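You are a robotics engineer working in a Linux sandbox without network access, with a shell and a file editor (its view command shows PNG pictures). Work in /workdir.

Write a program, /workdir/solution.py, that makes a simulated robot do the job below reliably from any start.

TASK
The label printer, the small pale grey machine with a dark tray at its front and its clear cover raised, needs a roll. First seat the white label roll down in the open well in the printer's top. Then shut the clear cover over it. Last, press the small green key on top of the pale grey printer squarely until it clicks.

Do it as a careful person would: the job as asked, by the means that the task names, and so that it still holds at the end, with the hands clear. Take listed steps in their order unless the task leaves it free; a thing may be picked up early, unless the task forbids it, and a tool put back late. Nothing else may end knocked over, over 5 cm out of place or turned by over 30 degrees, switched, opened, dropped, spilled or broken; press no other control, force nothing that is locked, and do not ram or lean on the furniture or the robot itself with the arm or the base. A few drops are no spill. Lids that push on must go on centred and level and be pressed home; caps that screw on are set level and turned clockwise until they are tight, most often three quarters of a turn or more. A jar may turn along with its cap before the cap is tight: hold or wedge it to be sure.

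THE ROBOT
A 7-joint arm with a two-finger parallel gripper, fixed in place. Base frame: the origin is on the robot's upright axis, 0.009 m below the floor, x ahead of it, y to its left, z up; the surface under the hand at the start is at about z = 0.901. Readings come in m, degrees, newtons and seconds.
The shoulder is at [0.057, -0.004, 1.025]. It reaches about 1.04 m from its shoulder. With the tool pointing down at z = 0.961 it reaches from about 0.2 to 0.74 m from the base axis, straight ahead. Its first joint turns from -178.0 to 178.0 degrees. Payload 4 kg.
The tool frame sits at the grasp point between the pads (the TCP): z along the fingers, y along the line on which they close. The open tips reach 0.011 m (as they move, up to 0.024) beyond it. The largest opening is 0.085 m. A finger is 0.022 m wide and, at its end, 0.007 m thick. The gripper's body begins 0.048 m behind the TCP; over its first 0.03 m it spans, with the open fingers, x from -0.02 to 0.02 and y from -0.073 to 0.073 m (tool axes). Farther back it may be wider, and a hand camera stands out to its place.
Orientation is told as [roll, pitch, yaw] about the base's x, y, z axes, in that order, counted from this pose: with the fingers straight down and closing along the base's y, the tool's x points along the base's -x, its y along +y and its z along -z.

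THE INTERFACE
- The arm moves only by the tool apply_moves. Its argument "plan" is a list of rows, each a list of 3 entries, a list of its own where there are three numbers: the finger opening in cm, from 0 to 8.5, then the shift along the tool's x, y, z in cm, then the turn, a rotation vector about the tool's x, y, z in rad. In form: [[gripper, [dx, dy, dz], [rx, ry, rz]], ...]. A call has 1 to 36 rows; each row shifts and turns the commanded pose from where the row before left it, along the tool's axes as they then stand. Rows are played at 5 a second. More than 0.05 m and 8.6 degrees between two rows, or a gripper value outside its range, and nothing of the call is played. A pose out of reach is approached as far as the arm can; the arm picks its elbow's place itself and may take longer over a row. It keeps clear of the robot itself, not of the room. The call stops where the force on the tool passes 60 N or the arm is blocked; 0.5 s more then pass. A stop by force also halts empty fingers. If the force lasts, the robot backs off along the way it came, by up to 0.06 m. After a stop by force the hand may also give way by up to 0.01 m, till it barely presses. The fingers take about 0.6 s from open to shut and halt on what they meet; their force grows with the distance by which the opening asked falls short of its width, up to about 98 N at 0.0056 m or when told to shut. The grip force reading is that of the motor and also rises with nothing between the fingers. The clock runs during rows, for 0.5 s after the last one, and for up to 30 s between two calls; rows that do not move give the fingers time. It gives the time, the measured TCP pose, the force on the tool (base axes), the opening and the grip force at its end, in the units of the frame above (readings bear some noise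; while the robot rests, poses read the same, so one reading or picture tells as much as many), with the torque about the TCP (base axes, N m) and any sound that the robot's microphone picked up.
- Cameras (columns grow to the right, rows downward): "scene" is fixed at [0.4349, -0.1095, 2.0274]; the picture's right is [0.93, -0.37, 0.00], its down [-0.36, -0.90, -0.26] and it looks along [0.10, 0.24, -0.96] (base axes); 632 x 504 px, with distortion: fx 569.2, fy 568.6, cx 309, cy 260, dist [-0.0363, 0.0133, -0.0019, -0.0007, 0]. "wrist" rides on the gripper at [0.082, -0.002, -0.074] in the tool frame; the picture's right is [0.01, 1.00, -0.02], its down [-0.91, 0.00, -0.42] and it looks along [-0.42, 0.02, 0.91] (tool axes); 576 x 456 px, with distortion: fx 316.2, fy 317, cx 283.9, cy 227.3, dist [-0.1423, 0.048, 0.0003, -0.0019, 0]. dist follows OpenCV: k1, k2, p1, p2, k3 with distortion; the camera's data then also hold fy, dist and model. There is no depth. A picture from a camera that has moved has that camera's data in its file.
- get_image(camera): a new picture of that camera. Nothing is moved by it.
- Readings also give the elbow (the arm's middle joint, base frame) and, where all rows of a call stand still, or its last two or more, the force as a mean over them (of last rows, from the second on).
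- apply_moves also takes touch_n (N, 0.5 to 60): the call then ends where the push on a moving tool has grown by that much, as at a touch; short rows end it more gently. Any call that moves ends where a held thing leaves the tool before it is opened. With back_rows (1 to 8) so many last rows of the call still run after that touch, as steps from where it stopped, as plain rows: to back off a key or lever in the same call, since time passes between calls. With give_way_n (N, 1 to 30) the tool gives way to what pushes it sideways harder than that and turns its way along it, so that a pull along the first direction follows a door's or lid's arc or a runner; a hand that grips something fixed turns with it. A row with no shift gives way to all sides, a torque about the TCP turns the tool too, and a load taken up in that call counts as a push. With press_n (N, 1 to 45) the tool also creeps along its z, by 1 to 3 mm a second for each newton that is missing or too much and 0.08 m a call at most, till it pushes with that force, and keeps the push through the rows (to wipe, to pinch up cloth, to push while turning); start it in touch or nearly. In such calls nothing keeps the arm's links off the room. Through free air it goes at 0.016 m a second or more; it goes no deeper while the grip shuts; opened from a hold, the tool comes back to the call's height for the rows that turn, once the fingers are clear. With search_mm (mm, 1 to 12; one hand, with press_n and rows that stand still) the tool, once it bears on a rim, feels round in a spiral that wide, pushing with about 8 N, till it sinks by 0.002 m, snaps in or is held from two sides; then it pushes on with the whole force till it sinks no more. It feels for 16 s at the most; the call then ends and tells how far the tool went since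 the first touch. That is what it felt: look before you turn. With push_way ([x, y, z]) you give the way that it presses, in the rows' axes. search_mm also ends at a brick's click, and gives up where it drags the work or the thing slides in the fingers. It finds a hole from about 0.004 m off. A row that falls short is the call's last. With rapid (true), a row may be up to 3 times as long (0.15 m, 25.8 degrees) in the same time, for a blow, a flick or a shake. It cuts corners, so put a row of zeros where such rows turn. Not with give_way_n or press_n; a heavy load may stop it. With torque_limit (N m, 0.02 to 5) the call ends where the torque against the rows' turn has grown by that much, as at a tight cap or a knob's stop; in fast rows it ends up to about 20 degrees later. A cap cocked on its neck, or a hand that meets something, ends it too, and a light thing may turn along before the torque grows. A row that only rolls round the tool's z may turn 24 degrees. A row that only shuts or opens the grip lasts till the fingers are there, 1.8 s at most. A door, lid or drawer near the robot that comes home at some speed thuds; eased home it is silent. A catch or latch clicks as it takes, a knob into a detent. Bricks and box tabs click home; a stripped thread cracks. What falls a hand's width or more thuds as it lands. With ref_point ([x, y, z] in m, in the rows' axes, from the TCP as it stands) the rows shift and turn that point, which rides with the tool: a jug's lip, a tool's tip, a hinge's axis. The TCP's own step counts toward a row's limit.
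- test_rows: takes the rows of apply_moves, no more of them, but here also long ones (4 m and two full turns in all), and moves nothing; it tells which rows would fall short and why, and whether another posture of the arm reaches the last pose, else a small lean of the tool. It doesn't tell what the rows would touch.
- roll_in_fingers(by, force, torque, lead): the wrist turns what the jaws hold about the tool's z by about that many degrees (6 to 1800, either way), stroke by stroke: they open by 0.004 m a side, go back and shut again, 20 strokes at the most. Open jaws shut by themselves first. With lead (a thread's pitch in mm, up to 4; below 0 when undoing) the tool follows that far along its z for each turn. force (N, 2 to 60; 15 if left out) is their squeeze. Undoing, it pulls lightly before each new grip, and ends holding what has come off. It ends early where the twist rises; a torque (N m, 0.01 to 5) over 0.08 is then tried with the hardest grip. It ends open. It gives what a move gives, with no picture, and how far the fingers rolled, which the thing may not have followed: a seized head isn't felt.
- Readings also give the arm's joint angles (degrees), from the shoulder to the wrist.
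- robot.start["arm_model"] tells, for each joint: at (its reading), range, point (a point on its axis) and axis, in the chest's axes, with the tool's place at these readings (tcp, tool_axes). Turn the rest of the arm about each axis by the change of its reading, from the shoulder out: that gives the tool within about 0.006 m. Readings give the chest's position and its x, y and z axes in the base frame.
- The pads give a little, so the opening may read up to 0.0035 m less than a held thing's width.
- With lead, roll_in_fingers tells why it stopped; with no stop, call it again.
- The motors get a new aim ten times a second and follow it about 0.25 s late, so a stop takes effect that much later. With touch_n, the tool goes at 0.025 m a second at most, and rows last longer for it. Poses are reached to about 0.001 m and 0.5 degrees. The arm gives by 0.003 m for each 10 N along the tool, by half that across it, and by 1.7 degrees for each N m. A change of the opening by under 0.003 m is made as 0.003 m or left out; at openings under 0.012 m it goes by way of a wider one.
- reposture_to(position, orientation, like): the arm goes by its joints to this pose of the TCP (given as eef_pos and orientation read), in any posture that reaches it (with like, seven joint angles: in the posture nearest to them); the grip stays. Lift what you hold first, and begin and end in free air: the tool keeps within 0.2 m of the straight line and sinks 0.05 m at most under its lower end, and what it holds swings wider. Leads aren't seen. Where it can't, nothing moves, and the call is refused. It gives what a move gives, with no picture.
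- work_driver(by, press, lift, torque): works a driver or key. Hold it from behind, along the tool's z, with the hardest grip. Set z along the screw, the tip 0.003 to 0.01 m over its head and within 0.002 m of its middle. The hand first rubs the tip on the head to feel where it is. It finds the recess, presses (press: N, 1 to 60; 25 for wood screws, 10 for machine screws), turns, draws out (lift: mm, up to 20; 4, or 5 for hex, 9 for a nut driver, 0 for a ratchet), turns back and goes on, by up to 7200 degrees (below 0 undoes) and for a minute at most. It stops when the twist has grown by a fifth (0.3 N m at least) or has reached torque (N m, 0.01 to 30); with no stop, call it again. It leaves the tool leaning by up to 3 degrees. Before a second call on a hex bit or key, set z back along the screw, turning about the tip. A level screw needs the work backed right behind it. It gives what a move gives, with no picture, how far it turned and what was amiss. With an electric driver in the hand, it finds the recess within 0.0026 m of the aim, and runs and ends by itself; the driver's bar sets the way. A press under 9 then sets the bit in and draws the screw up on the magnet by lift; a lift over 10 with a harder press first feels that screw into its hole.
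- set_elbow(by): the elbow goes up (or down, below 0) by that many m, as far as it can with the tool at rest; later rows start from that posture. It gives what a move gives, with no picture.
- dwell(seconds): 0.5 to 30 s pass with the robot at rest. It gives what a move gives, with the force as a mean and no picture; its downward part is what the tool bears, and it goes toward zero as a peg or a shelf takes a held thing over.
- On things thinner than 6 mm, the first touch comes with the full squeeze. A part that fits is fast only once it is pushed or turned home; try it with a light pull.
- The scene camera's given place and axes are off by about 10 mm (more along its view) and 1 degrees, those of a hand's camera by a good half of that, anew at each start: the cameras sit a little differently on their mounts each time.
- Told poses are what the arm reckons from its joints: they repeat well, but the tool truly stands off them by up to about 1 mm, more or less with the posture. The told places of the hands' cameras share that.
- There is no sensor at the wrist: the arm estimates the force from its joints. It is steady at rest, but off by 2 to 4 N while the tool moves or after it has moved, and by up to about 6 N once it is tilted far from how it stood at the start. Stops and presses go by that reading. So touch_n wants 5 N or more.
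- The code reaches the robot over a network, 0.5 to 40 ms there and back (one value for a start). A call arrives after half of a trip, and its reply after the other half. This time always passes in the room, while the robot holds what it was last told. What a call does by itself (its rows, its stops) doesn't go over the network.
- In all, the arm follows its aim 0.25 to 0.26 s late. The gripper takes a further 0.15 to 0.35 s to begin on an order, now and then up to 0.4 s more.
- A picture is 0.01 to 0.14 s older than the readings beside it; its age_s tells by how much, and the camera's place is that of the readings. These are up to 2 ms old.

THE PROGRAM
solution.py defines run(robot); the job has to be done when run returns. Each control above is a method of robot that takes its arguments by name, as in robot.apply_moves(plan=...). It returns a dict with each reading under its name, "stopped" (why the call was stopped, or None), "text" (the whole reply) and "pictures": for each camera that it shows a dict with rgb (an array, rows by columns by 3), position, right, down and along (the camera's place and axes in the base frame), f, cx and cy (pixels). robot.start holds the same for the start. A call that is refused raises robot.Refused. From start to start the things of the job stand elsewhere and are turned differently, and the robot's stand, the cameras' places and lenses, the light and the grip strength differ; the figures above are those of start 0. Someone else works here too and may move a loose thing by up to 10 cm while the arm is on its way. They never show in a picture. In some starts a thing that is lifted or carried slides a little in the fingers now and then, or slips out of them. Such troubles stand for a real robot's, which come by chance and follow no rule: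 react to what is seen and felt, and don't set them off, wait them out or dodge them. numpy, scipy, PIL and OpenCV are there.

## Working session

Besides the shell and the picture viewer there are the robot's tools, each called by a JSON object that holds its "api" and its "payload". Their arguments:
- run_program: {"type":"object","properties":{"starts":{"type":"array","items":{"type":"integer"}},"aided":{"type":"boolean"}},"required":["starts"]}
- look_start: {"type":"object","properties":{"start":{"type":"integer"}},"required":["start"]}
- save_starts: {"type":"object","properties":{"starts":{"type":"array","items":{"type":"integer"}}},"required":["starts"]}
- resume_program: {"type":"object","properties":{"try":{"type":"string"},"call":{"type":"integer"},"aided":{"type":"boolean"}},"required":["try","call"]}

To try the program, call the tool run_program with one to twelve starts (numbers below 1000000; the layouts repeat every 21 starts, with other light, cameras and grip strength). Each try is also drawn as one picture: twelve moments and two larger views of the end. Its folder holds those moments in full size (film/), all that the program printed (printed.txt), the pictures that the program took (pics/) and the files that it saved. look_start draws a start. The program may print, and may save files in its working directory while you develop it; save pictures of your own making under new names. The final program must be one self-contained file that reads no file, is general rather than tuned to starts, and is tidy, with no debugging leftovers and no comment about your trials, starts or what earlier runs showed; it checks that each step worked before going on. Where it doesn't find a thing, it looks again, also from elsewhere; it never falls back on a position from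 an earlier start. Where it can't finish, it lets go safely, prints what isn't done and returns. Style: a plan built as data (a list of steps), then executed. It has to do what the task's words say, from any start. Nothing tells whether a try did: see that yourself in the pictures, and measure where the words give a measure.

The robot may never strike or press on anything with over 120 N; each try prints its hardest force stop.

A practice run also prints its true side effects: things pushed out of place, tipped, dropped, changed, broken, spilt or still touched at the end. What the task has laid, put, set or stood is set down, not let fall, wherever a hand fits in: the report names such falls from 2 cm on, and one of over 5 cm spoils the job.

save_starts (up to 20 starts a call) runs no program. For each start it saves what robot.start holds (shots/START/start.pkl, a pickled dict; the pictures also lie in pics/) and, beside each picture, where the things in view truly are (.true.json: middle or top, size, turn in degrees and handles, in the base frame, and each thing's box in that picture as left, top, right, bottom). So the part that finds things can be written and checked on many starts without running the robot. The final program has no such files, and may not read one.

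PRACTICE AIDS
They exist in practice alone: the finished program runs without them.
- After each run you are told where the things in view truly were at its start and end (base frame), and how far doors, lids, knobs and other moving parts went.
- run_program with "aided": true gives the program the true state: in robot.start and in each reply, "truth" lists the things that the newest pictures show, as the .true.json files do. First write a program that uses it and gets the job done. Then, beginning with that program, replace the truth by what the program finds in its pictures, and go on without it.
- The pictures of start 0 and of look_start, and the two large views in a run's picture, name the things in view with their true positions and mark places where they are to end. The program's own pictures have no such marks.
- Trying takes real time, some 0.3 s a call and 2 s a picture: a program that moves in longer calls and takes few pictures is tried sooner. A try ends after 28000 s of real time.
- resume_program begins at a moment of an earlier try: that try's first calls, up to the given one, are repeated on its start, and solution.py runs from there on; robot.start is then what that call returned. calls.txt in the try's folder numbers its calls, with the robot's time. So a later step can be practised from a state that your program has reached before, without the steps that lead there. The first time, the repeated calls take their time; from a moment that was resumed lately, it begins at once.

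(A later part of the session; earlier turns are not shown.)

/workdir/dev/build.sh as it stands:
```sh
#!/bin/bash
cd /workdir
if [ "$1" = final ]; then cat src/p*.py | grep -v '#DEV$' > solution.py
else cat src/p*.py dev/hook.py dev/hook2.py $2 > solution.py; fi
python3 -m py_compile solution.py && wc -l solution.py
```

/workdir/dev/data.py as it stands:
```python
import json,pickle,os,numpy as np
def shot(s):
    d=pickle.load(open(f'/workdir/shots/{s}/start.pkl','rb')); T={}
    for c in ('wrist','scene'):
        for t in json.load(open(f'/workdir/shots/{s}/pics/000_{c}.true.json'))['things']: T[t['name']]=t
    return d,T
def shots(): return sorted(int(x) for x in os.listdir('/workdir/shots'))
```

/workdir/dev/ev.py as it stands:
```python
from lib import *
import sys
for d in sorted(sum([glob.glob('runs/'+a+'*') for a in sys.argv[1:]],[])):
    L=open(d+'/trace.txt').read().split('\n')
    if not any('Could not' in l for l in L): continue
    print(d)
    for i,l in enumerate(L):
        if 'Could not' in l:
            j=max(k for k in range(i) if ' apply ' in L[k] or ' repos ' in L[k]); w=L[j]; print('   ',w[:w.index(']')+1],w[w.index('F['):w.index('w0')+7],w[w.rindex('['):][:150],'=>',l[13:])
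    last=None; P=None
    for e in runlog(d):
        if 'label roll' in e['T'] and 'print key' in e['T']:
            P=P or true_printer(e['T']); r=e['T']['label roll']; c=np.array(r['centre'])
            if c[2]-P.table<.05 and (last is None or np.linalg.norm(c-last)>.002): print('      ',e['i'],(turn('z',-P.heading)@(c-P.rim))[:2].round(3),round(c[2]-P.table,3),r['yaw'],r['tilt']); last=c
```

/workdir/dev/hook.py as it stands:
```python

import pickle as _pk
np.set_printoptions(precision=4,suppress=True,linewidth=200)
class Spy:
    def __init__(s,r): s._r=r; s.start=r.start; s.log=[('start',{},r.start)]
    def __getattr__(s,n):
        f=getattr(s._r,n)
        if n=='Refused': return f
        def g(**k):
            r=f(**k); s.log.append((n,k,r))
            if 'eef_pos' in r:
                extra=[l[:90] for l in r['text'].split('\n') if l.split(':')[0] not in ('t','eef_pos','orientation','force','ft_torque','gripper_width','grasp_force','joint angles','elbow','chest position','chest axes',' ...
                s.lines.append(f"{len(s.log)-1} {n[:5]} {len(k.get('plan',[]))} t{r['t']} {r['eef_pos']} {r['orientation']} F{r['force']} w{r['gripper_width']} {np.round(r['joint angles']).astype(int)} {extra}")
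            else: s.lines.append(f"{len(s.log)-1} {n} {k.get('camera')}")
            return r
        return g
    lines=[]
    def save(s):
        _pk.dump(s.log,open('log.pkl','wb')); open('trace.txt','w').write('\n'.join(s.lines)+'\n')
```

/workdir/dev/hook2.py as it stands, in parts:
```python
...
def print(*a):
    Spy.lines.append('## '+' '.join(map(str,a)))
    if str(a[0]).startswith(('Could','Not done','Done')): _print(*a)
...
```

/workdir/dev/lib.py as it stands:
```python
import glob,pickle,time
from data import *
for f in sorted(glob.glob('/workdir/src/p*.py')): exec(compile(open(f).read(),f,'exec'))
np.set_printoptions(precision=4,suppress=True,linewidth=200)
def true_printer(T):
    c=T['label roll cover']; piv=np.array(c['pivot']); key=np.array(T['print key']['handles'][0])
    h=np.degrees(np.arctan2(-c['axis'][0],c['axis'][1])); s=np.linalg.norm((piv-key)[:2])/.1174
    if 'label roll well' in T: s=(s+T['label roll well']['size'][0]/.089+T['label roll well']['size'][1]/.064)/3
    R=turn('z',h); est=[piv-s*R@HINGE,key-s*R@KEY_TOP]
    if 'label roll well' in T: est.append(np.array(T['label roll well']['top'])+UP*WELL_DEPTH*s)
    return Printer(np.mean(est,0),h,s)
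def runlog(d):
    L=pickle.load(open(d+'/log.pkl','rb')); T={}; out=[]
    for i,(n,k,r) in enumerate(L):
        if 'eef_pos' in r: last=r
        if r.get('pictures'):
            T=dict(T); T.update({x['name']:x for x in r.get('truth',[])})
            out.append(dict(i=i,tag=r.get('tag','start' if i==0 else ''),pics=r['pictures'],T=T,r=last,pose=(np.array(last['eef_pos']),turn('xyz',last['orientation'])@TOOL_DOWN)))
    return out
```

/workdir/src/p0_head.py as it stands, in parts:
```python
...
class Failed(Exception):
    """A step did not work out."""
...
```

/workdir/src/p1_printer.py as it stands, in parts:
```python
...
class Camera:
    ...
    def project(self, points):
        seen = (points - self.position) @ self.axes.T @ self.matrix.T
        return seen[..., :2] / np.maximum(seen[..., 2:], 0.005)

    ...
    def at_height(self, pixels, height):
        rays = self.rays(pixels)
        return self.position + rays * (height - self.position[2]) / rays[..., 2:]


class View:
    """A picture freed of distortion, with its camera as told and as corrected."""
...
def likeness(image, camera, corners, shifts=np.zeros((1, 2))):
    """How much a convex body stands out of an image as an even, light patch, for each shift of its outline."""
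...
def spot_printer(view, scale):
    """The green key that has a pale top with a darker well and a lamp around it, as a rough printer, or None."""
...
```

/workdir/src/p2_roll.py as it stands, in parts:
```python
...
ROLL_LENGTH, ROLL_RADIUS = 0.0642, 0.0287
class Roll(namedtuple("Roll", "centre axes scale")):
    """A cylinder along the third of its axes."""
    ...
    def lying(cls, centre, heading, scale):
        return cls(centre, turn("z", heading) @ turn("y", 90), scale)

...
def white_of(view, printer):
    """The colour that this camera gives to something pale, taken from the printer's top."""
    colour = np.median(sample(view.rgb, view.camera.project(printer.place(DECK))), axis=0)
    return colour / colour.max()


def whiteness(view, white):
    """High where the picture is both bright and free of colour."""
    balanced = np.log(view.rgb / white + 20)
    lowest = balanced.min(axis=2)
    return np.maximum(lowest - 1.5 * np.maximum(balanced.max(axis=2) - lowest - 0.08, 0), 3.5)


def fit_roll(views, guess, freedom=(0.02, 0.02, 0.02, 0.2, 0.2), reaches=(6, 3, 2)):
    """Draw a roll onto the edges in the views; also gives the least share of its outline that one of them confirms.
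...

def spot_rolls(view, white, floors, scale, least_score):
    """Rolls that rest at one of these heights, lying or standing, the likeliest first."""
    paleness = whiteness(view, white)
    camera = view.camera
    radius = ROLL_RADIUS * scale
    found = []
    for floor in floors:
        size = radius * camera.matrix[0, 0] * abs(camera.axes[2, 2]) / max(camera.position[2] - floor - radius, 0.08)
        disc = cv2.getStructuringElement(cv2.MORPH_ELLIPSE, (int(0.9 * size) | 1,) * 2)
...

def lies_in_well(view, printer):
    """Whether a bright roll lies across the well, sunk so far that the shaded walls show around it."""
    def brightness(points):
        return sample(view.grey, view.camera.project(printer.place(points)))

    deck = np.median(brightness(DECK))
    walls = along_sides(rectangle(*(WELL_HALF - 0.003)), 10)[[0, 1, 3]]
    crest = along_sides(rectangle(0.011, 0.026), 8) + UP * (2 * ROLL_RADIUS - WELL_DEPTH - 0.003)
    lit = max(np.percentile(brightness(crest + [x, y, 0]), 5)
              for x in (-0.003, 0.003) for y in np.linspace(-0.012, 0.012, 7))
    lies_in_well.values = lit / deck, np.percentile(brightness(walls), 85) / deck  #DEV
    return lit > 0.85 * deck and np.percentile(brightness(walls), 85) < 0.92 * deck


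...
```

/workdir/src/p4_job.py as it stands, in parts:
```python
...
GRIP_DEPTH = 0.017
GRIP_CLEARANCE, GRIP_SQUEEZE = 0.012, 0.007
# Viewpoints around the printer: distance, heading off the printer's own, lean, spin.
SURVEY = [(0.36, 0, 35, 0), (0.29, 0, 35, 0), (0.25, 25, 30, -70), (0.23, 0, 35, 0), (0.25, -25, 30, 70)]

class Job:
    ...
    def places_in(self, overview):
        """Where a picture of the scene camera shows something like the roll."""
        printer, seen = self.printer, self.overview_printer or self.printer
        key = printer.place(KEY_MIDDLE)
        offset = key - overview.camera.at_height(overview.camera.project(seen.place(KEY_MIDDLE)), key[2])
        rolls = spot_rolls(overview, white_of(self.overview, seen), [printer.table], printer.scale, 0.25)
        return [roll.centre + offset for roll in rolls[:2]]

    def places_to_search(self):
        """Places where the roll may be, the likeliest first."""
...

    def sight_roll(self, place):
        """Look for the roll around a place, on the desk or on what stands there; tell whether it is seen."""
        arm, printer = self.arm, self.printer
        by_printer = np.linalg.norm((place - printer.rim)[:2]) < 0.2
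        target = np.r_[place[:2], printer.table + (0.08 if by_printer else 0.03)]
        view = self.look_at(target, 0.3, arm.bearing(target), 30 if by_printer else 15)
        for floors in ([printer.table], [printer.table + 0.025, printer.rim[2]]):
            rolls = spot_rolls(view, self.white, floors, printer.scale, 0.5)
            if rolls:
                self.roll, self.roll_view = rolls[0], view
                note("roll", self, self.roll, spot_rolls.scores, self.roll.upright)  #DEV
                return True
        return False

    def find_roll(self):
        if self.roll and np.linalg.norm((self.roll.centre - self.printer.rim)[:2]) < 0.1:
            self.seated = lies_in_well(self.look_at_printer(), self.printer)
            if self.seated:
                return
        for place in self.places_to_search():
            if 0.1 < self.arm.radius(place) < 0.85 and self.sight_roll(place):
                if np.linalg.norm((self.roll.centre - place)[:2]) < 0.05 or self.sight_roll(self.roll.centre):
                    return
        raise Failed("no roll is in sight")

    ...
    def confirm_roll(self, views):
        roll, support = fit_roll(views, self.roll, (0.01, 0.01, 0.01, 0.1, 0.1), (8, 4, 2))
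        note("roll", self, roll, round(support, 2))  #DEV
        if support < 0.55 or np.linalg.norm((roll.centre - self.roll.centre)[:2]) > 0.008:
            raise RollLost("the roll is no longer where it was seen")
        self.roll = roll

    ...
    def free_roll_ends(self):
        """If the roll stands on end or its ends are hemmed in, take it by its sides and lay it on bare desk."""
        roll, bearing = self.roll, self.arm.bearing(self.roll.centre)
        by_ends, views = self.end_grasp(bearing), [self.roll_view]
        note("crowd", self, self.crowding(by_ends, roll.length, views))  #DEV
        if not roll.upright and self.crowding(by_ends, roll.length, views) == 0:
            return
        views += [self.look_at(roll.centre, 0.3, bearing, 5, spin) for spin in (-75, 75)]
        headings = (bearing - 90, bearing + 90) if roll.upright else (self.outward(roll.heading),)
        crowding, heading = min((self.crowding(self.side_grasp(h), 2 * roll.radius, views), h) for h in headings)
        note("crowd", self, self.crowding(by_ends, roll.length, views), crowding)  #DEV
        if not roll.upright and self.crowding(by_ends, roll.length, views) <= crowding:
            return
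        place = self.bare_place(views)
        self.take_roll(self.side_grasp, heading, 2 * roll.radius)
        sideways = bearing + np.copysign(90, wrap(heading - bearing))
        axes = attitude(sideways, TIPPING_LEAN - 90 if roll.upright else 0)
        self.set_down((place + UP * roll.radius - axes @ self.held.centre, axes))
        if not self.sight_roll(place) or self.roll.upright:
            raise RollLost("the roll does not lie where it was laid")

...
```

{"api": "run_program", "payload": {"starts": [42,43,47,48,45], "aided": true}}

```text
start 42: the program crashed; ended at 17 s after 12 calls; force stops 0; side effects: none; picture: runs/010_start42/film.png
truly, at the start (base frame, m): label roll middle [0.369, 0.075, 0.929], turned -59.0 degrees; label roll well top [0.807, 0.11, 0.945], turned -85.0 degrees; label roll cover middle [0.861, 0.114, 1.05], turned to 91.5 degrees (shut 0.0, open 100.0); print key middle [0.742, 0.067, 1.009], slid to -0.0 (shut 0.0, open 0.003); rechargeable cell middle [0.52, 0.428, 0.927], turned -85.0 degrees; door key card middle [0.483, 0.252, 0.902], turned -87.0 degrees; rechargeable cell middle [0.516, 0.469, 0.927], turned -85.0 degrees; wrapped lavender soap middle [0.451, 0.168, 0.909], turned -140.0 degrees; rechargeable cell middle [0.512, 0.51, 0.927], turned -85.0 degrees; door key card middle [0.549, 0.263, 0.902], turned -88.0 degrees; rechargeable cell middle [0.508, 0.552, 0.927], turned -85.0 degrees; guest shower gel bottle middle [0.457, 0.087, 0.944], turned -52.0 degrees; wrapped lavender soap middle [0.534, 0.16, 0.909], turned -63.0 degrees
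truly, at the end (base frame, m): label roll middle [0.369, 0.075, 0.929], turned -59.0 degrees; label roll well top [0.807, 0.11, 0.945], turned -85.0 degrees; label roll cover middle [0.861, 0.114, 1.05], turned to 91.5 degrees (shut 0.0, open 100.0); print key middle [0.742, 0.067, 1.009], slid to -0.0 (shut 0.0, open 0.003); label printer middle [0.756, 0.105, 0.953], turned -85.0 degrees; card write key middle [0.753, 0.266, 0.941], slid to -0.0 (shut 0.0, open 0.003); dental kit box middle [0.623, 0.083, 0.912], turned -87.0 degrees; label printer plug middle [0.974, 0.104, 1.078], turned -85.0 degrees; flat number dial middle [0.835, 0.277, 0.947], turned to 60.0 degrees (shut 0.0, open 180.0); guest shampoo bottle middle [0.555, 0.026, 0.944], turned -89.0 degrees; door key card middle [0.627, 0.25, 0.902], turned -89.0 degrees; label printer cord middle [0.903, 0.12, 0.939]; wrapped lavender soap middle [0.534, 0.16, 0.909], turned -63.0 degrees; key card coder middle [0.794, 0.327, 0.919], turned -85.0 degrees; key card coder plug middle [0.953, 0.331, 1.078], turned -85.0 degrees; door key card middle [0.549, 0.263, 0.902], turned -88.0 degrees
truly, parts that move: label roll cover turns from 0 (shut) to 100 (open) degrees: 91.5 at the start, 91.5 to 91.5 on the way, 91.5 at the end; print key slides from 0 (shut) to 3 (open) mm: -0 at the start, -0 to -0 on the way, -0 at the end; card write key slides from 0 (shut) to 3 (open) mm: -0 at the start, -0 to -0 on the way, -0 at the end; flat number dial turns from 0 (shut) to 180 (open) degrees: 60 at the start, 60 to 60 on the way, 60 at the end; uv box lid turns from 0 (shut) to 92 (open) degrees: -0 at the start, -0 to -0 on the way, -0 at the end
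Traceback (most recent call last):
  File "solution.py", line 1227, in run
    last=scenario(robot); init=Job.__init__
  File "solution.py", line 1200, in scenario
    j=Job(robot); a=j.arm; j.find_printer(); j.find_roll(); P=j.printer
                           ~~~~~~~~~~~~~~^^
  File "solution.py", line 774, in find_printer
    note("printer", self, printer, len(views), len(pads), round(misfit, 1))  #DEV
    ~~~~^^^^^^^^^^^^^^^^^^^^^^^^^^^^^^^^^^^^^^^^^^^^^^^^^^^^^^^^^^^^^^^^^^^
  File "solution.py", line 1176, in note
    for n,k,r in job.robot.log: T.update({t['name']:t for t in r.get('truth',[]) or []})
                 ^^^^^^^^^
AttributeError: 'Job' object has no attribute 'robot'

start 43: the program crashed; ended at 18 s after 13 calls; force stops 0; side effects: none; picture: runs/010_start43/film.png
truly, at the start (base frame, m): label roll middle [0.372, -0.039, 0.839], turned -133.0 degrees; label roll well top [0.756, -0.052, 0.854], turned -92.0 degrees; label roll cover middle [0.81, -0.054, 0.949], turned to 97.5 degrees (shut 0.0, open 100.0); print key middle [0.691, -0.083, 0.913], slid to -0.0 (shut 0.0, open 0.003); guest shampoo bottle middle [0.443, -0.096, 0.854], turned -88.0 degrees; guest shower gel bottle middle [0.466, -0.041, 0.854], turned -94.0 degrees; guest shampoo bottle middle [0.516, -0.098, 0.854], turned -96.0 degrees; guest shower gel bottle middle [0.519, -0.053, 0.854], turned -91.0 degrees; wrapped lavender soap middle [0.442, 0.02, 0.821], turned -114.0 degrees; wrapped lavender soap middle [0.514, 0.02, 0.821], turned -77.0 degrees; dental kit box middle [0.585, -0.055, 0.823], turned -94.0 degrees; guest tray middle [0.511, -0.253, 0.825], turned -92.0 degrees; door key card middle [0.478, 0.116, 0.814], turned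 -95.0 degrees; door key card middle [0.538, 0.124, 0.814], turned -86.0 degrees; door key card middle [0.607, 0.097, 0.814], turned -92.0 degrees
truly, at the end (base frame, m): label roll middle [0.372, -0.039, 0.839], turned -133.0 degrees; label roll well top [0.756, -0.052, 0.854], turned -92.0 degrees; label roll cover middle [0.81, -0.054, 0.949], turned to 97.5 degrees (shut 0.0, open 100.0); print key middle [0.691, -0.083, 0.913], slid to -0.0 (shut 0.0, open 0.003); label printer middle [0.709, -0.05, 0.861], turned -92.0 degrees; card write key middle [0.725, 0.097, 0.851], slid to -0.0 (shut 0.0, open 0.003); label printer plug middle [0.908, -0.077, 0.976], turned -92.0 degrees; flat number dial middle [0.802, 0.097, 0.855], turned to 60.0 degrees (shut 0.0, open 180.0); dental kit box middle [0.585, -0.055, 0.823], turned -94.0 degrees; guest shower gel bottle middle [0.519, -0.053, 0.854], turned -91.0 degrees; door key card middle [0.607, 0.097, 0.814], turned -92.0 degrees; label printer cord middle [0.845, -0.054, 0.849]; key card coder middle [0.771, 0.148, 0.83], turned -92.0 degrees; key card coder plug middle [0.916, 0.133, 0.976], turned -92.0 degrees; guest shampoo bottle middle [0.516, -0.098, 0.854], turned -96.0 degrees; wrapped lavender soap middle [0.514, 0.02, 0.821], turned -77.0 degrees
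truly, parts that move: label roll cover turns from 0 (shut) to 100 (open) degrees: 97.5 at the start, 97.5 to 97.5 on the way, 97.5 at the end; print key slides from 0 (shut) to 3 (open) mm: -0 at the start, -0 to -0 on the way, -0 at the end; card write key slides from 0 (shut) to 3 (open) mm: -0 at the start, -0 to -0 on the way, -0 at the end; flat number dial turns from 0 (shut) to 180 (open) degrees: 60 at the start, 60 to 60 on the way, 60 at the end; uv box lid turns from 0 (shut) to 92 (open) degrees: -0 at the start, -0 to -0 on the way, -0 at the end
Traceback (most recent call last):
  File "solution.py", line 1227, in run
    last=scenario(robot); init=Job.__init__
  File "solution.py", line 1200, in scenario
    j=Job(robot); a=j.arm; j.find_printer(); j.find_roll(); P=j.printer
                           ~~~~~~~~~~~~~~^^
  File "solution.py", line 774, in find_printer
    note("printer", self, printer, len(views), len(pads), round(misfit, 1))  #DEV
    ~~~~^^^^^^^^^^^^^^^^^^^^^^^^^^^^^^^^^^^^^^^^^^^^^^^^^^^^^^^^^^^^^^^^^^^
  File "solution.py", line 1176, in note
    for n,k,r in job.robot.log: T.update({t['name']:t for t in r.get('truth',[]) or []})
                 ^^^^^^^^^
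AttributeError: 'Job' object has no attribute 'robot'

start 47: the program crashed; ended at 19 s after 13 calls; force stops 0; side effects: none; picture: runs/010_start47/film.png
truly, at the start (base frame, m): label roll middle [0.433, -0.017, 0.826], turned 43.0 degrees; label roll well top [0.808, 0.048, 0.84], turned -85.0 degrees; label roll cover middle [0.858, 0.052, 0.934], turned to 93.3 degrees (shut 0.0, open 100.0); print key middle [0.75, 0.009, 0.898], slid to -0.0 (shut 0.0, open 0.003); rechargeable cell middle [0.55, 0.331, 0.825], turned -85.0 degrees; door key card middle [0.518, 0.173, 0.802], turned -87.0 degrees; rechargeable cell middle [0.546, 0.368, 0.825], turned -85.0 degrees; rechargeable cell middle [0.543, 0.405, 0.825], turned -85.0 degrees; wrapped lavender soap middle [0.522, 0.085, 0.809], turned -60.0 degrees; door key card middle [0.583, 0.181, 0.802], turned -87.0 degrees; guest shower gel bottle middle [0.507, 0.015, 0.841], turned -63.0 degrees; rechargeable cell middle [0.539, 0.442, 0.825], turned -85.0 degrees; wrapped lavender soap middle [0.585, 0.077, 0.809], turned -83.0 degrees; guest shower gel bottle middle [0.58, 0.016, 0.841], turned -83.0 degrees; door key card middle [0.653, 0.179, 0.802], turned -87.0 degrees; guest shampoo bottle middle [0.507, -0.047, 0.841], turned -37.0 degrees
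truly, at the end (base frame, m): label roll middle [0.433, -0.017, 0.826], turned 43.0 degrees; label roll well top [0.808, 0.048, 0.84], turned -85.0 degrees; label roll cover middle [0.858, 0.052, 0.934], turned to 93.3 degrees (shut 0.0, open 100.0); print key middle [0.75, 0.009, 0.898], slid to -0.0 (shut 0.0, open 0.003); label printer middle [0.764, 0.043, 0.848], turned -85.0 degrees; card write key middle [0.76, 0.188, 0.837], slid to -0.0 (shut 0.0, open 0.003); dental kit box middle [0.645, 0.023, 0.81], turned -87.0 degrees; guest shower gel bottle middle [0.58, 0.016, 0.841], turned -83.0 degrees; guest shampoo bottle middle [0.583, -0.028, 0.841], turned -89.0 degrees; label printer plug middle [0.958, 0.043, 0.959], turned -85.0 degrees; wrapped lavender soap middle [0.585, 0.077, 0.809], turned -83.0 degrees; door key card middle [0.653, 0.179, 0.802], turned -87.0 degrees; flat number dial middle [0.833, 0.198, 0.842], turned to 60.0 degrees (shut 0.0, open 180.0); label printer cord middle [0.895, 0.057, 0.835]; guest shower gel bottle middle [0.507, 0.015, 0.841], turned -63.0 degrees; door key card middle [0.583, 0.181, 0.802], turned -87.0 degrees
truly, parts that move: label roll cover turns from 0 (shut) to 100 (open) degrees: 93.3 at the start, 93.3 to 93.3 on the way, 93.3 at the end; print key slides from 0 (shut) to 3 (open) mm: -0 at the start, -0 to -0 on the way, -0 at the end; card write key slides from 0 (shut) to 3 (open) mm: -0 at the start, -0 to -0 on the way, -0 at the end; uv box lid turns from 0 (shut) to 92 (open) degrees: -0 at the start, -0 to -0 on the way, -0 at the end; flat number dial turns from 0 (shut) to 180 (open) degrees: 60 at the start, 60 to 60 on the way, 60 at the end
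Traceback (most recent call last):
  File "solution.py", line 1227, in run
    last=scenario(robot); init=Job.__init__
  File "solution.py", line 1200, in scenario
    j=Job(robot); a=j.arm; j.find_printer(); j.find_roll(); P=j.printer
                           ~~~~~~~~~~~~~~^^
  File "solution.py", line 774, in find_printer
    note("printer", self, printer, len(views), len(pads), round(misfit, 1))  #DEV
    ~~~~^^^^^^^^^^^^^^^^^^^^^^^^^^^^^^^^^^^^^^^^^^^^^^^^^^^^^^^^^^^^^^^^^^^
  File "solution.py", line 1176, in note
    for n,k,r in job.robot.log: T.update({t['name']:t for t in r.get('truth',[]) or []})
                 ^^^^^^^^^
AttributeError: 'Job' object has no attribute 'robot'

start 48: the program crashed; ended at 18 s after 13 calls; force stops 0; side effects: none; picture: runs/010_start48/film.png
truly, at the start (base frame, m): label roll middle [0.402, -0.097, 0.813], turned -177.0 degrees; label roll well top [0.798, -0.11, 0.827], turned -94.0 degrees; label roll cover middle [0.845, -0.114, 0.921], turned to 89.8 degrees (shut 0.0, open 100.0); print key middle [0.734, -0.139, 0.884], slid to -0.0 (shut 0.0, open 0.003); guest shampoo bottle middle [0.517, -0.148, 0.827], turned -90.0 degrees; guest shower gel bottle middle [0.501, -0.086, 0.827], turned -79.0 degrees; guest tray middle [0.54, -0.301, 0.798], turned -93.0 degrees; guest shampoo bottle middle [0.564, -0.149, 0.827], turned -98.0 degrees; guest shower gel bottle middle [0.568, -0.105, 0.827], turned -93.0 degrees
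truly, at the end (base frame, m): label roll middle [0.402, -0.097, 0.813], turned -177.0 degrees; label roll well top [0.798, -0.11, 0.827], turned -94.0 degrees; label roll cover middle [0.845, -0.114, 0.921], turned to 89.8 degrees (shut 0.0, open 100.0); print key middle [0.734, -0.139, 0.884], slid to -0.0 (shut 0.0, open 0.003); label printer middle [0.753, -0.107, 0.834], turned -94.0 degrees; dental kit box middle [0.632, -0.108, 0.797], turned -96.0 degrees; label printer plug middle [0.944, -0.139, 0.946], turned -94.0 degrees; card write key middle [0.772, 0.035, 0.824], slid to -0.0 (shut 0.0, open 0.003); guest shower gel bottle middle [0.568, -0.105, 0.827], turned -93.0 degrees; guest shampoo bottle middle [0.564, -0.149, 0.827], turned -98.0 degrees; wrapped lavender soap middle [0.582, -0.045, 0.796], turned -93.0 degrees; flat number dial middle [0.847, 0.033, 0.829], turned to 60.0 degrees (shut 0.0, open 180.0); label printer cord middle [0.884, -0.115, 0.822]; door key card middle [0.658, 0.056, 0.789], turned -93.0 degrees; guest shampoo bottle middle [0.517, -0.148, 0.827], turned -90.0 degrees; guest shower gel bottle middle [0.501, -0.086, 0.827], turned -79.0 degrees
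truly, parts that move: label roll cover turns from 0 (shut) to 100 (open) degrees: 89.8 at the start, 89.8 to 89.8 on the way, 89.8 at the end; print key slides from 0 (shut) to 3 (open) mm: -0 at the start, -0 to -0 on the way, -0 at the end; card write key slides from 0 (shut) to 3 (open) mm: -0 at the start, -0 to -0 on the way, -0 at the end; uv box lid turns from 0 (shut) to 92 (open) degrees: -0 at the start, -0 to -0 on the way, -0 at the end; flat number dial turns from 0 (shut) to 180 (open) degrees: 60 at the start, 60 to 60 on the way, 60 at the end
Traceback (most recent call last):
  File "solution.py", line 1227, in run
    last=scenario(robot); init=Job.__init__
  File "solution.py", line 1200, in scenario
    j=Job(robot); a=j.arm; j.find_printer(); j.find_roll(); P=j.printer
                           ~~~~~~~~~~~~~~^^
  File "solution.py", line 774, in find_printer
    note("printer", self, printer, len(views), len(pads), round(misfit, 1))  #DEV
    ~~~~^^^^^^^^^^^^^^^^^^^^^^^^^^^^^^^^^^^^^^^^^^^^^^^^^^^^^^^^^^^^^^^^^^^
  File "solution.py", line 1176, in note
    for n,k,r in job.robot.log: T.update({t['name']:t for t in r.get('truth',[]) or []})
                 ^^^^^^^^^
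AttributeError: 'Job' object has no attribute 'robot'

start 45: the program crashed; ended at 15 s after 13 calls; force stops 0; side effects: none; picture: runs/010_start45/film.png
truly, at the start (base frame, m): label roll middle [0.212, -0.316, 0.821], turned 127.0 degrees; label roll well top [0.485, -0.66, 0.835], turned -141.0 degrees; label roll cover middle [0.515, -0.698, 0.93], turned to 90.3 degrees (shut 0.0, open 100.0); print key middle [0.42, -0.633, 0.893], slid to -0.0 (shut 0.0, open 0.003)
truly, at the end (base frame, m): label roll middle [0.212, -0.316, 0.821], turned 127.0 degrees; label roll well top [0.485, -0.66, 0.835], turned -141.0 degrees; label roll cover middle [0.515, -0.698, 0.93], turned to 90.3 degrees (shut 0.0, open 100.0); print key middle [0.42, -0.633, 0.893], slid to -0.0 (shut 0.0, open 0.003); label printer middle [0.456, -0.625, 0.842], turned -141.0 degrees; dental kit box middle [0.372, -0.537, 0.804], turned -143.0 degrees; guest shower gel bottle middle [0.33, -0.487, 0.833], turned -140.0 degrees; card write key middle [0.575, -0.541, 0.832], slid to -0.0 (shut 0.0, open 0.003); guest shampoo bottle middle [0.295, -0.515, 0.833], turned -145.0 degrees; wrapped lavender soap middle [0.406, -0.429, 0.803], turned -120.0 degrees; door key card middle [0.51, -0.439, 0.796], turned -146.0 degrees; flat number dial middle [0.624, -0.597, 0.836], turned to 60.0 degrees (shut 0.0, open 180.0); label printer plug middle [0.565, -0.788, 0.955], turned -141.0 degrees; guest shampoo bottle middle [0.264, -0.48, 0.833], turned -137.0 degrees; label printer cord middle [0.541, -0.727, 0.83]; guest shower gel bottle middle [0.279, -0.434, 0.833], turned -125.0 degrees
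truly, parts that move: label roll cover turns from 0 (shut) to 100 (open) degrees: 90.3 at the start, 90.3 to 90.3 on the way, 90.3 at the end; print key slides from 0 (shut) to 3 (open) mm: -0 at the start, -0 to -0 on the way, -0 at the end; card write key slides from 0 (shut) to 3 (open) mm: -0 at the start, -0 to -0 on the way, -0 at the end; flat number dial turns from 0 (shut) to 180 (open) degrees: 60 at the start, 60 to 60 on the way, 60 at the end
Traceback (most recent call last):
  File "solution.py", line 1227, in run
    last=scenario(robot); init=Job.__init__
  File "solution.py", line 1200, in scenario
    j=Job(robot); a=j.arm; j.find_printer(); j.find_roll(); P=j.printer
                           ~~~~~~~~~~~~~~^^
  File "solution.py", line 774, in find_printer
    note("printer", self, printer, len(views), len(pads), round(misfit, 1))  #DEV
    ~~~~^^^^^^^^^^^^^^^^^^^^^^^^^^^^^^^^^^^^^^^^^^^^^^^^^^^^^^^^^^^^^^^^^^^
  File "solution.py", line 1176, in note
    for n,k,r in job.robot.log: T.update({t['name']:t for t in r.get('truth',[]) or []})
                 ^^^^^^^^^
AttributeError: 'Job' object has no attribute 'robot'
```

```bash
cd /workdir && sed -i 's/job.robot.log/job.arm.robot.log/' dev/hook2.py && dev/build.sh dev dev/scen.py && python3 -m pyflakes solution.py 2>&1 | head -5
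```

```text
1231 solution.py
python3.13: No module named pyflakes
```

{"api": "run_program", "payload": {"starts": [42,43], "aided": true}}

```text
start 42: the program ran to its end; ended at 221 s after 131 calls; force stops 0; side effects: none; picture: runs/011_start42/film.png
truly, at the start (base frame, m): label roll middle [0.369, 0.075, 0.929], turned -59.0 degrees; label roll well top [0.807, 0.11, 0.945], turned -85.0 degrees; label roll cover middle [0.861, 0.114, 1.05], turned to 91.5 degrees (shut 0.0, open 100.0); print key middle [0.742, 0.067, 1.009], slid to -0.0 (shut 0.0, open 0.003); rechargeable cell middle [0.52, 0.428, 0.927], turned -85.0 degrees; door key card middle [0.483, 0.252, 0.902], turned -87.0 degrees; rechargeable cell middle [0.516, 0.469, 0.927], turned -85.0 degrees; wrapped lavender soap middle [0.451, 0.168, 0.909], turned -140.0 degrees; rechargeable cell middle [0.512, 0.51, 0.927], turned -85.0 degrees; door key card middle [0.549, 0.263, 0.902], turned -88.0 degrees; rechargeable cell middle [0.508, 0.552, 0.927], turned -85.0 degrees; guest shower gel bottle middle [0.457, 0.087, 0.944], turned -52.0 degrees; wrapped lavender soap middle [0.534, 0.16, 0.909], turned -63.0 degrees
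truly, at the end (base frame, m): label roll middle [0.348, 0.068, 0.933], turned 54.0 degrees; label roll well top [0.807, 0.11, 0.945], turned -85.0 degrees; label roll cover middle [0.861, 0.114, 1.05], turned to 91.5 degrees (shut 0.0, open 100.0); print key middle [0.742, 0.067, 1.009], slid to -0.0 (shut 0.0, open 0.003); rechargeable cell middle [0.508, 0.552, 0.927], turned -85.0 degrees; changeover card middle [0.476, 0.684, 0.902], turned -82.0 degrees; rechargeable cell middle [0.512, 0.51, 0.927], turned -85.0 degrees; rechargeable cell middle [0.516, 0.469, 0.927], turned -85.0 degrees; cleaned stamp middle [0.445, 0.796, 0.937], turned -90.0 degrees; rechargeable cell middle [0.52, 0.428, 0.927], turned -85.0 degrees; tester contact arm middle [0.696, 0.747, 0.971], turned to -0.0 degrees (shut 0.0, open 120.0); cell test key middle [0.701, 0.689, 0.92], slid to -0.0 (shut 0.0, open 0.003); ink pad middle [0.53, 0.897, 0.907], turned -83.0 degrees; cell tester middle [0.725, 0.723, 0.951], turned -85.0 degrees; charger contact bar middle [0.772, 0.544, 0.974], turned to -0.0 degrees (shut 0.0, open 110.0); detector cell hatch middle [0.711, 0.852, 0.979], turned to -0.0 degrees (shut 0.0, open 130.0)
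truly, parts that move: label roll cover turns from 0 (shut) to 100 (open) degrees: 91.5 at the start, 91.5 to 91.5 on the way, 91.5 at the end; print key slides from 0 (shut) to 3 (open) mm: -0 at the start, -0 to -0 on the way, -0 at the end; card write key slides from 0 (shut) to 3 (open) mm: -0 at the start, -0 to -0 on the way, -0 at the end; flat number dial turns from 0 (shut) to 180 (open) degrees: 60 at the start, 60 to 60 on the way, 60 at the end; uv box lid turns from 0 (shut) to 92 (open) degrees: -0 at the start, -0 to -0 on the way, -0 at the end; flat one key fob turns from -100 (shut) to 100 (open) degrees: 0 at the start, 0 to 0 on the way, 0 at the end; tester contact arm turns from 0 (shut) to 120 (open) degrees: -0 at the start, -0 to -0 on the way, -0 at the end; cell test key slides from 0 (shut) to 3 (open) mm: -0 at the start, -0 to -0 on the way, -0 at the end
SCENARIO upright
Could not free the roll's ends: the roll is no longer where it was seen
Could not free the roll's ends: the roll is no longer where it was seen
Could not free the roll's ends: the roll is no longer where it was seen
Could not free the roll's ends: the roll is no longer where it was seen
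Could not free the roll's ends: the roll is no longer where it was seen
Could not free the roll's ends: the roll is no longer where it was seen
Could not free the roll's ends: the roll is no longer where it was seen
Could not free the roll's ends: the roll is no longer where it was seen
Could not free the roll's ends: the roll is no longer where it was seen
Not done: free the roll's ends; pick up the roll; seat the roll in the well; shut the cover; press the green key; take the hand away

start 43: the program ran to its end; ended at 156 s after 106 calls; force stops 0; side effects: none; picture: runs/011_start43/film.png
truly, at the start (base frame, m): label roll middle [0.372, -0.039, 0.839], turned -133.0 degrees; label roll well top [0.756, -0.052, 0.854], turned -92.0 degrees; label roll cover middle [0.81, -0.054, 0.949], turned to 97.5 degrees (shut 0.0, open 100.0); print key middle [0.691, -0.083, 0.913], slid to -0.0 (shut 0.0, open 0.003); guest shampoo bottle middle [0.443, -0.096, 0.854], turned -88.0 degrees; guest shower gel bottle middle [0.466, -0.041, 0.854], turned -94.0 degrees; guest shampoo bottle middle [0.516, -0.098, 0.854], turned -96.0 degrees; guest shower gel bottle middle [0.519, -0.053, 0.854], turned -91.0 degrees; wrapped lavender soap middle [0.442, 0.02, 0.821], turned -114.0 degrees; wrapped lavender soap middle [0.514, 0.02, 0.821], turned -77.0 degrees; dental kit box middle [0.585, -0.055, 0.823], turned -94.0 degrees; guest tray middle [0.511, -0.253, 0.825], turned -92.0 degrees; door key card middle [0.478, 0.116, 0.814], turned -95.0 degrees; door key card middle [0.538, 0.124, 0.814], turned -86.0 degrees; door key card middle [0.607, 0.097, 0.814], turned -92.0 degrees
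truly, at the end (base frame, m): label roll middle [0.76, -0.053, 0.88], turned -92.0 degrees; label roll well top [0.756, -0.052, 0.854], turned -92.0 degrees; label roll cover middle [0.756, -0.052, 0.92], turned to -0.0 degrees (shut 0.0, open 100.0); print key middle [0.692, -0.083, 0.913], slid to -0.0 (shut 0.0, open 0.003); guest shower gel bottle middle [0.519, -0.053, 0.854], turned -91.0 degrees; guest shampoo bottle middle [0.516, -0.098, 0.854], turned -96.0 degrees; dental kit box middle [0.585, -0.055, 0.823], turned -94.0 degrees; label printer middle [0.71, -0.05, 0.861], turned -92.0 degrees; guest shower gel bottle middle [0.466, -0.041, 0.854], turned -94.0 degrees; wrapped lavender soap middle [0.514, 0.02, 0.821], turned -77.0 degrees; guest shampoo bottle middle [0.443, -0.096, 0.854], turned -88.0 degrees; door key card middle [0.607, 0.097, 0.814], turned -92.0 degrees; card write key middle [0.725, 0.097, 0.851], slid to -0.0 (shut 0.0, open 0.003); wrapped lavender soap middle [0.442, 0.02, 0.821], turned -114.0 degrees; door key card middle [0.538, 0.124, 0.814], turned -86.0 degrees; door key card middle [0.478, 0.116, 0.814], turned -95.0 degrees
truly, parts that move: label roll cover turns from 0 (shut) to 100 (open) degrees: 97.5 at the start, -0 to 97.5 on the way, -0 at the end; print key slides from 0 (shut) to 3 (open) mm: -0 at the start, -0 to 2.9 on the way, -0 at the end; card write key slides from 0 (shut) to 3 (open) mm: -0 at the start, -0 to -0 on the way, -0 at the end; flat number dial turns from 0 (shut) to 180 (open) degrees: 60 at the start, 60 to 60 on the way, 60 at the end; uv box lid turns from 0 (shut) to 92 (open) degrees: -0 at the start, -0 to -0 on the way, -0 at the end; flat one key fob turns from -100 (shut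) to 100 (open) degrees: 0 at the start, 0 to 0 on the way, 0 at the end
SCENARIO bottle
Could not free the roll's ends: the hand met something on its way down
Done: the roll is seated, the cover is shut and the key has clicked.
```

```bash
cd /workdir && for s in 42 43; do sed -n '/scenario ready/,$p' runs/011_start$s/trace.txt | grep -E '^##|scene' | sed 's/np.float32//g' | head -16 | cut -c1-110; echo; done; grep -B1 'Could not' runs/011_start43/trace.txt | cut -c1-200; python3 dev/ev.py 011_start43 | tail -4; python3 - <<'E'
import sys; sys.path.insert(0,'dev')
from lib import *
from PIL import Image
E=runlog('runs/011_start42'); L=open('runs/011_start42/trace.txt').read().split('\n')
k=[i for i,l in enumerate(L) if 'Could not' in l][0]; n=max(int(l.split()[0]) for l in L[:k] if l[0]!='#')
es=[e for e in E if e['i']<=n][-4:]; print([e['i'] for e in es],es[-1]['T']['label roll'])
Image.fromarray(np.hstack([cv2.resize(list(e['pics'].values())[0]['rgb'],(432,342)) for e in es])).save('pics/m1.png')
E
```

```text
## scenario ready
## printer [-0.4  1.3  0.3  0.1  0.1] 5 6 2.3
59 get_image scene
## roll [121.8 593.7  -7.6] [(0.58)] False
## crowd 6
## crowd 3 0
## roll [120.4 595.8 -28.7] 0.46
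## Could not free the roll's ends: the roll is no longer where it was seen
## roll [121.2 594.5  -7.7] [(0.59)] False
## crowd 6
## crowd 3 0
## roll [120.4 595.8 -28.1] 0.51
## Could not free the roll's ends: the roll is no longer where it was seen
## roll [120.9 594.2  -8. ] [(0.59)] False
## crowd 6
## crowd 3 0

## scenario ready
## printer [1.3 1.6 0.5 0.2 0.4] 5 6 3.9
## roll [2.  0.3 1.7] [(1.0)] False
## roll [ 1.9 -0.   1.6] [(0.96)] False
## crowd 6
## crowd 6 0
## roll [ 0.4  0.2 -0.3] 0.79
## Could not free the roll's ends: the hand met something on its way down
## roll [1.8 0.6 1.1] [(1.0)] False
## roll [1.4 0.1 1.3] [(0.94)] False
## crowd 0
## roll [1.4 0.  0.8] 0.94
## roll [0.9 0.3 1.6] 0.78
## width -0.00034155784686201035
## held [0.9 0.6 0.2] 1.0 [ 0.0008  0.0009 -0.0017]
## held [0.7 1.  0.3] 0.99 [ 0.0001 -0.0001 -0.    ]

53 apply 10 t85.3 [0.3926, -0.0936, 0.8776] [0.1, 0.0, 177.9] F[1.5, 1.9, 0.5] w0.0648 [ -8  19  10 120  -5  42  19] ['stopped in row 9: the force on the tool changed by as much as was asked; the comm
## Could not free the roll's ends: the hand met something on its way down
    53 apply 10 t85.3 [0.3926, -0.0936, 0.8776] F[1.5, 1.9, 0.5] w0.0648 ['stopped in row 9: the force on the tool changed by as much as was asked; the commanded pos'] => free the roll's ends: the hand met something on its way down
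       0 [-0.384 -0.002] 0.025 -133.0 0
       31 [-0.362 -0.056] 0.025 178.0 0
       57 [-0.373 -0.118] 0.026 179.0 159
[61, 63, 65, 67] {'name': 'label roll', 'centre': [0.348, 0.068, 0.933], 'size': [0.064, 0.056, 0.056], 'yaw': 54.0, 'tilt': 90, 'foot_top_z': [0.901, 0.966]}
```

View /workdir/pics/m1.png

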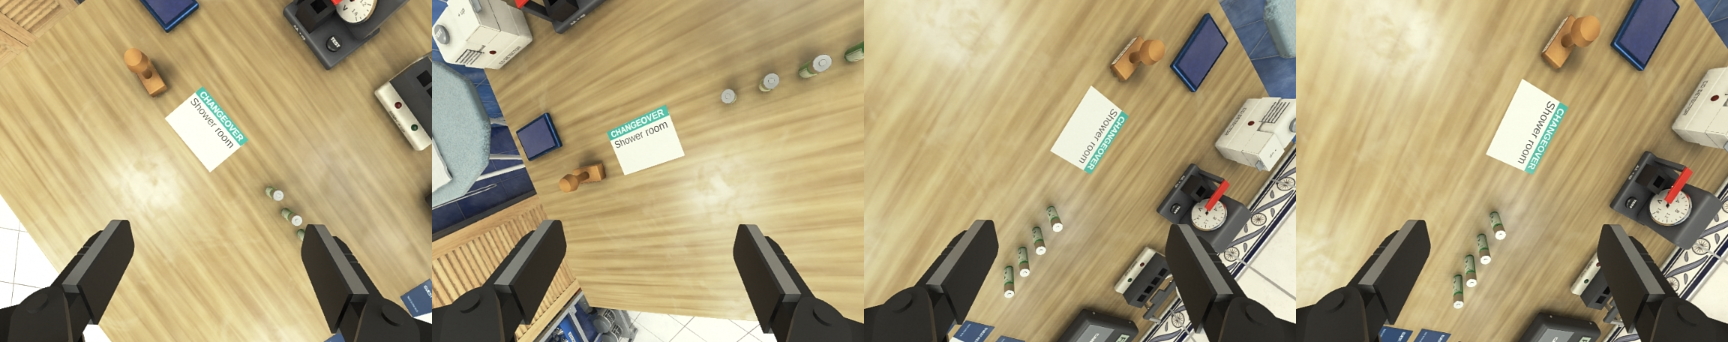

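```bash
cd /workdir && cat > dev/t15.py <<'E'
from lib import *
from PIL import Image
E=runlog('runs/011_start42'); es=[e for e in E if 53<=e['i']<=59]; print([(e['i'],list(e['pics'])) for e in es])
P=true_printer(es[0]['T']); wh=white_of(View(E[5]['pics']['wrist']),P); tiles=[]
for e in es[-2:]:
    c=list(e['pics'])[0]; v=View(e['pics'][c])
    if c=='scene': v0=View(E[0]['pics']['scene']); wh=white_of(v0,spot_printer(v0,1.))
    R=spot_rolls(v,wh,[P.table],P.scale,.1); print(c,spot_rolls.scores,[(r.centre,r.upright) for r in R])
    t=Roll(np.array(e['T']['label roll']['centre']),np.eye(3),P.scale); f,s=fit_roll([v],t,(.02,.02,.002,.02,.02),(8,4,2)); pal=whiteness(v,wh); print(f.centre-t.centre,s,likeness(pal,v.camera,f.rims))
    x,y=v.camera.project(f.centre).astype(int); w=100 if c=='wrist' else 50
    for im in (v.rgb,np.dstack([(pal-3.5)*110]*3)): tiles.append(cv2.resize(np.uint8(im.clip(0,255))[y-w:y+w,x-w:x+w],(300,300)))
Image.fromarray(np.hstack(tiles)).save('pics/m1.png')
E
python3 dev/t15.py
```

```text
[(54, ['wrist']), (56, ['wrist']), (59, ['scene'])]
wrist [np.float32(0.19), np.float32(0.19), np.float32(0.19), np.float32(0.11), np.float32(0.1)] [(array([0.0565, 0.0894, 0.9302]), np.False_), (array([0.1374, 0.3035, 0.9308]), np.False_), (array([ 0.1748, -0.0858,  0.9301]), np.False_), (array([ 0.3339, -0.1285,  0.9302]), np.False_), (array([0.4935, 0.1147, 0.9314]), np.False_)]
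[0.0058 0.0011 0.0081] 1.0 [0.7999]
scene [np.float32(0.51), np.float32(0.41), np.float32(0.32), np.float32(0.29), np.float32(0.23), np.float32(0.22), np.float32(0.19), np.float32(0.16), np.float32(0.13)] [(array([0.4462, 0.648 , 0.93  ]), np.False_), (array([0.748 , 0.0706, 0.9307]), np.False_), (array([0.7434, 0.1327, 0.9305]), np.False_), (array([ 0.5562, -0.3777,  0.9301]), np.False_), (array([0.5952, 0.2337, 0.9296]), np.False_), (array([ 0.88  , -0.0518,  0.9301]), np.False_), (array([ 0.9106, -0.2539,  0.9303]), np.False_), (array([ 0.8097, -0.2759,  0.9303]), np.False_), (array([0.7796, 0.2531, 0.9304]), np.False_)]
[-0.0197  0.0004 -0.0001] 0.8194444444444444 [0.799]
```

View /workdir/pics/m1.png

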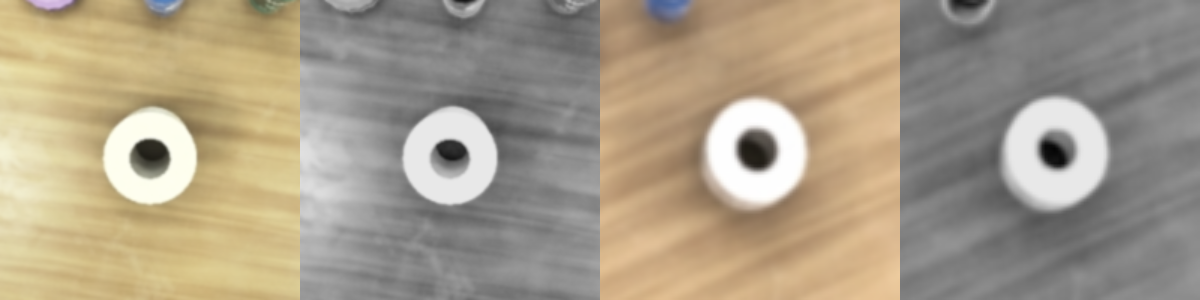

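```bash
cd /workdir && python3 - <<'E'
p=open('src/p2_roll.py').read()
a=p.index('def spot_rolls'); b=p.index('def lies_in_well')
p=p[:a]+'''def pale_blobs(paleness, radius):
    """Pixels at the middles of pale patches of about this radius, solid or with a hole."""
    disc = cv2.getStructuringElement(cv2.MORPH_ELLIPSE, (int(radius) | 1,) * 2)
    middles = []
    for image, most in ((paleness, 14), (cv2.morphologyEx(paleness, cv2.MORPH_CLOSE, disc), 8)):
        solid = cv2.morphologyEx(image, cv2.MORPH_OPEN, disc)
        blobs = cv2.GaussianBlur(solid, (0, 0), 0.5 * radius) - cv2.GaussianBlur(solid, (0, 0), 1.2 * radius)
        peaks = np.argwhere((blobs == ndimage.maximum_filter(blobs, int(radius))) & (solid > np.log(110)))
        for peak in sorted(peaks, key=lambda p: -blobs[tuple(p)])[:most]:
            if all(np.linalg.norm(peak[::-1] - middle) > 0.3 * radius for middle in middles):
                middles.append(peak[::-1])
    return middles


def spot_rolls(view, white, floor, scale, least_score):
    """Rolls that rest at about this height, lying or standing, the likeliest first."""
    paleness, camera = np.float32(whiteness(view, white)), view.camera
    radius = ROLL_RADIUS * scale
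    size = radius * camera.matrix[0, 0] * abs(camera.axes[2, 2]) / max(camera.position[2] - floor - radius, 0.08)
    shifts = np.mgrid[-7:8, -7:8].reshape(2, -1).T * 0.08 * size
    found = []
    for pixel in pale_blobs(paleness, size):
        centre = camera.at_height(pixel, floor + radius)
        if (centre - camera.position) @ camera.axes[2] < 0.06:
            continue
        guesses = [Roll.lying(centre, heading, scale) for heading in range(0, 180, 10)]
        guesses.append(Roll(camera.at_height(pixel, floor + ROLL_LENGTH * scale / 2), np.eye(3), scale))
        scores = np.array([likeness(paleness, camera, guess.rims, shifts) for guess in guesses])
        for index in np.argsort(-scores.max(axis=1))[:3]:
            if scores[index].max() > 0.4:
                guess = guesses[index]
                place = camera.at_height(pixel + shifts[scores[index].argmax()], guess.centre[2])
                freedom = (0.02, 0.02, 0.002, 0.02, 0.02) if guess.upright else (0.002, 0.02, 0.02, 0.3, 0.03)
                roll, support = fit_roll([view], guess._replace(centre=place), freedom, (1.5 + 0.1 * size, 2, 2))
                core_allowance = 0.1 * roll.upright
                found.append((support * (likeness(paleness, camera, roll.rims)[0] + core_allowance), roll))
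    rolls = []
    spot_rolls.scores = []  #DEV
    for score, roll in sorted(found, key=lambda pair: -pair[0]):
        if score > least_score and all(np.linalg.norm((roll.centre - other.centre)[:2]) > 0.04 for other in rolls):
            rolls.append(roll)
            spot_rolls.scores.append(round(float(score), 2))  #DEV
    return rolls


'''+p[b:]
open('src/p2_roll.py','w').write(p)
p=open('src/p4_job.py').read()
p=p.replace('seen), [printer.table], printer.scale, 0.25)','seen), printer.table, printer.scale, 0.3)')
p=p.replace('def sight_roll(self, place):','def sight_roll(self, place, least_score):')
p=p.replace('''        for floors in ([printer.table], [printer.table + 0.025, printer.rim[2]]):
            rolls = spot_rolls(view, self.white, floors, printer.scale, 0.5)''','''        for floor in [printer.table, printer.table + 0.025] + [printer.rim[2]] * int(by_printer):
            rolls = spot_rolls(view, self.white, floor, printer.scale, least_score)''')
a=p.index('        for place in self.places_to_search():'); b=p.index('        raise Failed("no roll is in sight")')
p=p[:a]+'''        for least_score in (CLEAR_SIGHT, FAINT_SIGHT):
            for place in self.places_to_search():
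                if 0.1 < self.arm.radius(place) < 0.85 and self.sight_roll(place, least_score):
                    centred = np.linalg.norm((self.roll.centre - place)[:2]) < 0.05
                    if centred or self.sight_roll(self.roll.centre, least_score):
                        return
'''+p[b:]
p=p.replace('if not self.sight_roll(place) or','if not self.sight_roll(place, FAINT_SIGHT) or')
p=p.replace('GRIP_CLEARANCE, GRIP_SQUEEZE = 0.012, 0.007\n','GRIP_CLEARANCE, GRIP_SQUEEZE = 0.012, 0.007\nCLEAR_SIGHT, FAINT_SIGHT = 0.7, 0.42\n')
p=p.replace('''        if support < 0.55 or np.linalg.norm((roll.centre - self.roll.centre)[:2]) > 0.008:
''','''        flat = roll.centre[2] < self.printer.table + 0.015
        if support < 0.55 or flat or np.linalg.norm((roll.centre - self.roll.centre)[:2]) > 0.008:
''')
open('src/p4_job.py','w').write(p)
E
cat > dev/t9.py <<'E'
from lib import *
from multiprocessing import Pool
def one(s):
    d,T=shot(s); P=true_printer(T); v=View(d['pictures']['scene']); p=spot_printer(v,P.scale)
    R=spot_rolls(v,white_of(v,p),P.table,P.scale,.25); ok=[np.linalg.norm(r.centre-T['label roll']['centre'])<.06 for r in R]
    return max([0]+[x for x,o in zip(spot_rolls.scores,ok) if o]),max([0]+[x for x,o in zip(spot_rolls.scores,ok) if not o])
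r=np.array([one(s) for s in shots()]); print(np.sort(r[:,0])[:6],np.sort(r[:,1])[-6:],(r[:,0]>r[:,1]).mean())
E=runlog('runs/011_start42'); P=true_printer(E[6]['T']); wh=white_of(View(E[5]['pics']['wrist']),P)
for e in E:
    if e['i'] in (56,59,61,63,65):
        c=list(e['pics'])[0]; v=View(e['pics'][c]); w=wh
        if c=='scene': v0=View(E[0]['pics']['scene']); w=white_of(v0,spot_printer(v0,1.))
        t=time.time(); R=spot_rolls(v,w,P.table,P.scale,.3); print(c,spot_rolls.scores,[(r.centre.round(3),bool(r.upright)) for r in R[:1]],round(time.time()-t,1))
E
python3 dev/t9.py; dev/build.sh dev dev/scen.py
```

```text
[0.38 0.71 0.77 0.78 0.82 0.83] [0.63 0.65 0.65 0.66 0.7  0.73] 1.0
wrist [0.9] [(array([0.354, 0.069, 0.941]), True)] 0.7
scene [0.51, 0.41, 0.32] [(array([0.446, 0.648, 0.93 ]), False)] 0.8
wrist [0.57] [(array([0.473, 0.665, 0.931]), False)] 0.8
wrist [0.48] [(array([0.475, 0.67 , 0.927]), False)] 0.7
wrist [] [] 0.9
1243 solution.py
```

```bash
cd /workdir && python3 - <<'E'
p=open('src/p2_roll.py').read()
p=p.replace('''    disc = cv2.getStructuringElement(cv2.MORPH_ELLIPSE, (int(radius) | 1,) * 2)
''','''    disc, plug = (cv2.getStructuringElement(cv2.MORPH_ELLIPSE, (int(share * radius) | 1,) * 2) for share in (0.9, 1.3))
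''').replace('cv2.MORPH_CLOSE, disc), 8)','cv2.MORPH_CLOSE, plug), 10)')
open('src/p2_roll.py','w').write(p)
E
python3 dev/t9.py; dev/build.sh dev dev/scen.py
```

```text
[0.39 0.71 0.77 0.79 0.82 0.83] [0.63 0.65 0.65 0.68 0.7  0.73] 1.0
wrist [0.9] [(array([0.354, 0.069, 0.941]), True)] 0.8
scene [0.72, 0.51, 0.41, 0.32] [(array([0.328, 0.068, 0.933]), True)] 0.9
wrist [0.57] [(array([0.473, 0.665, 0.931]), False)] 0.8
wrist [0.49] [(array([0.475, 0.67 , 0.927]), False)] 0.9
wrist [] [] 1.0
1243 solution.py
```

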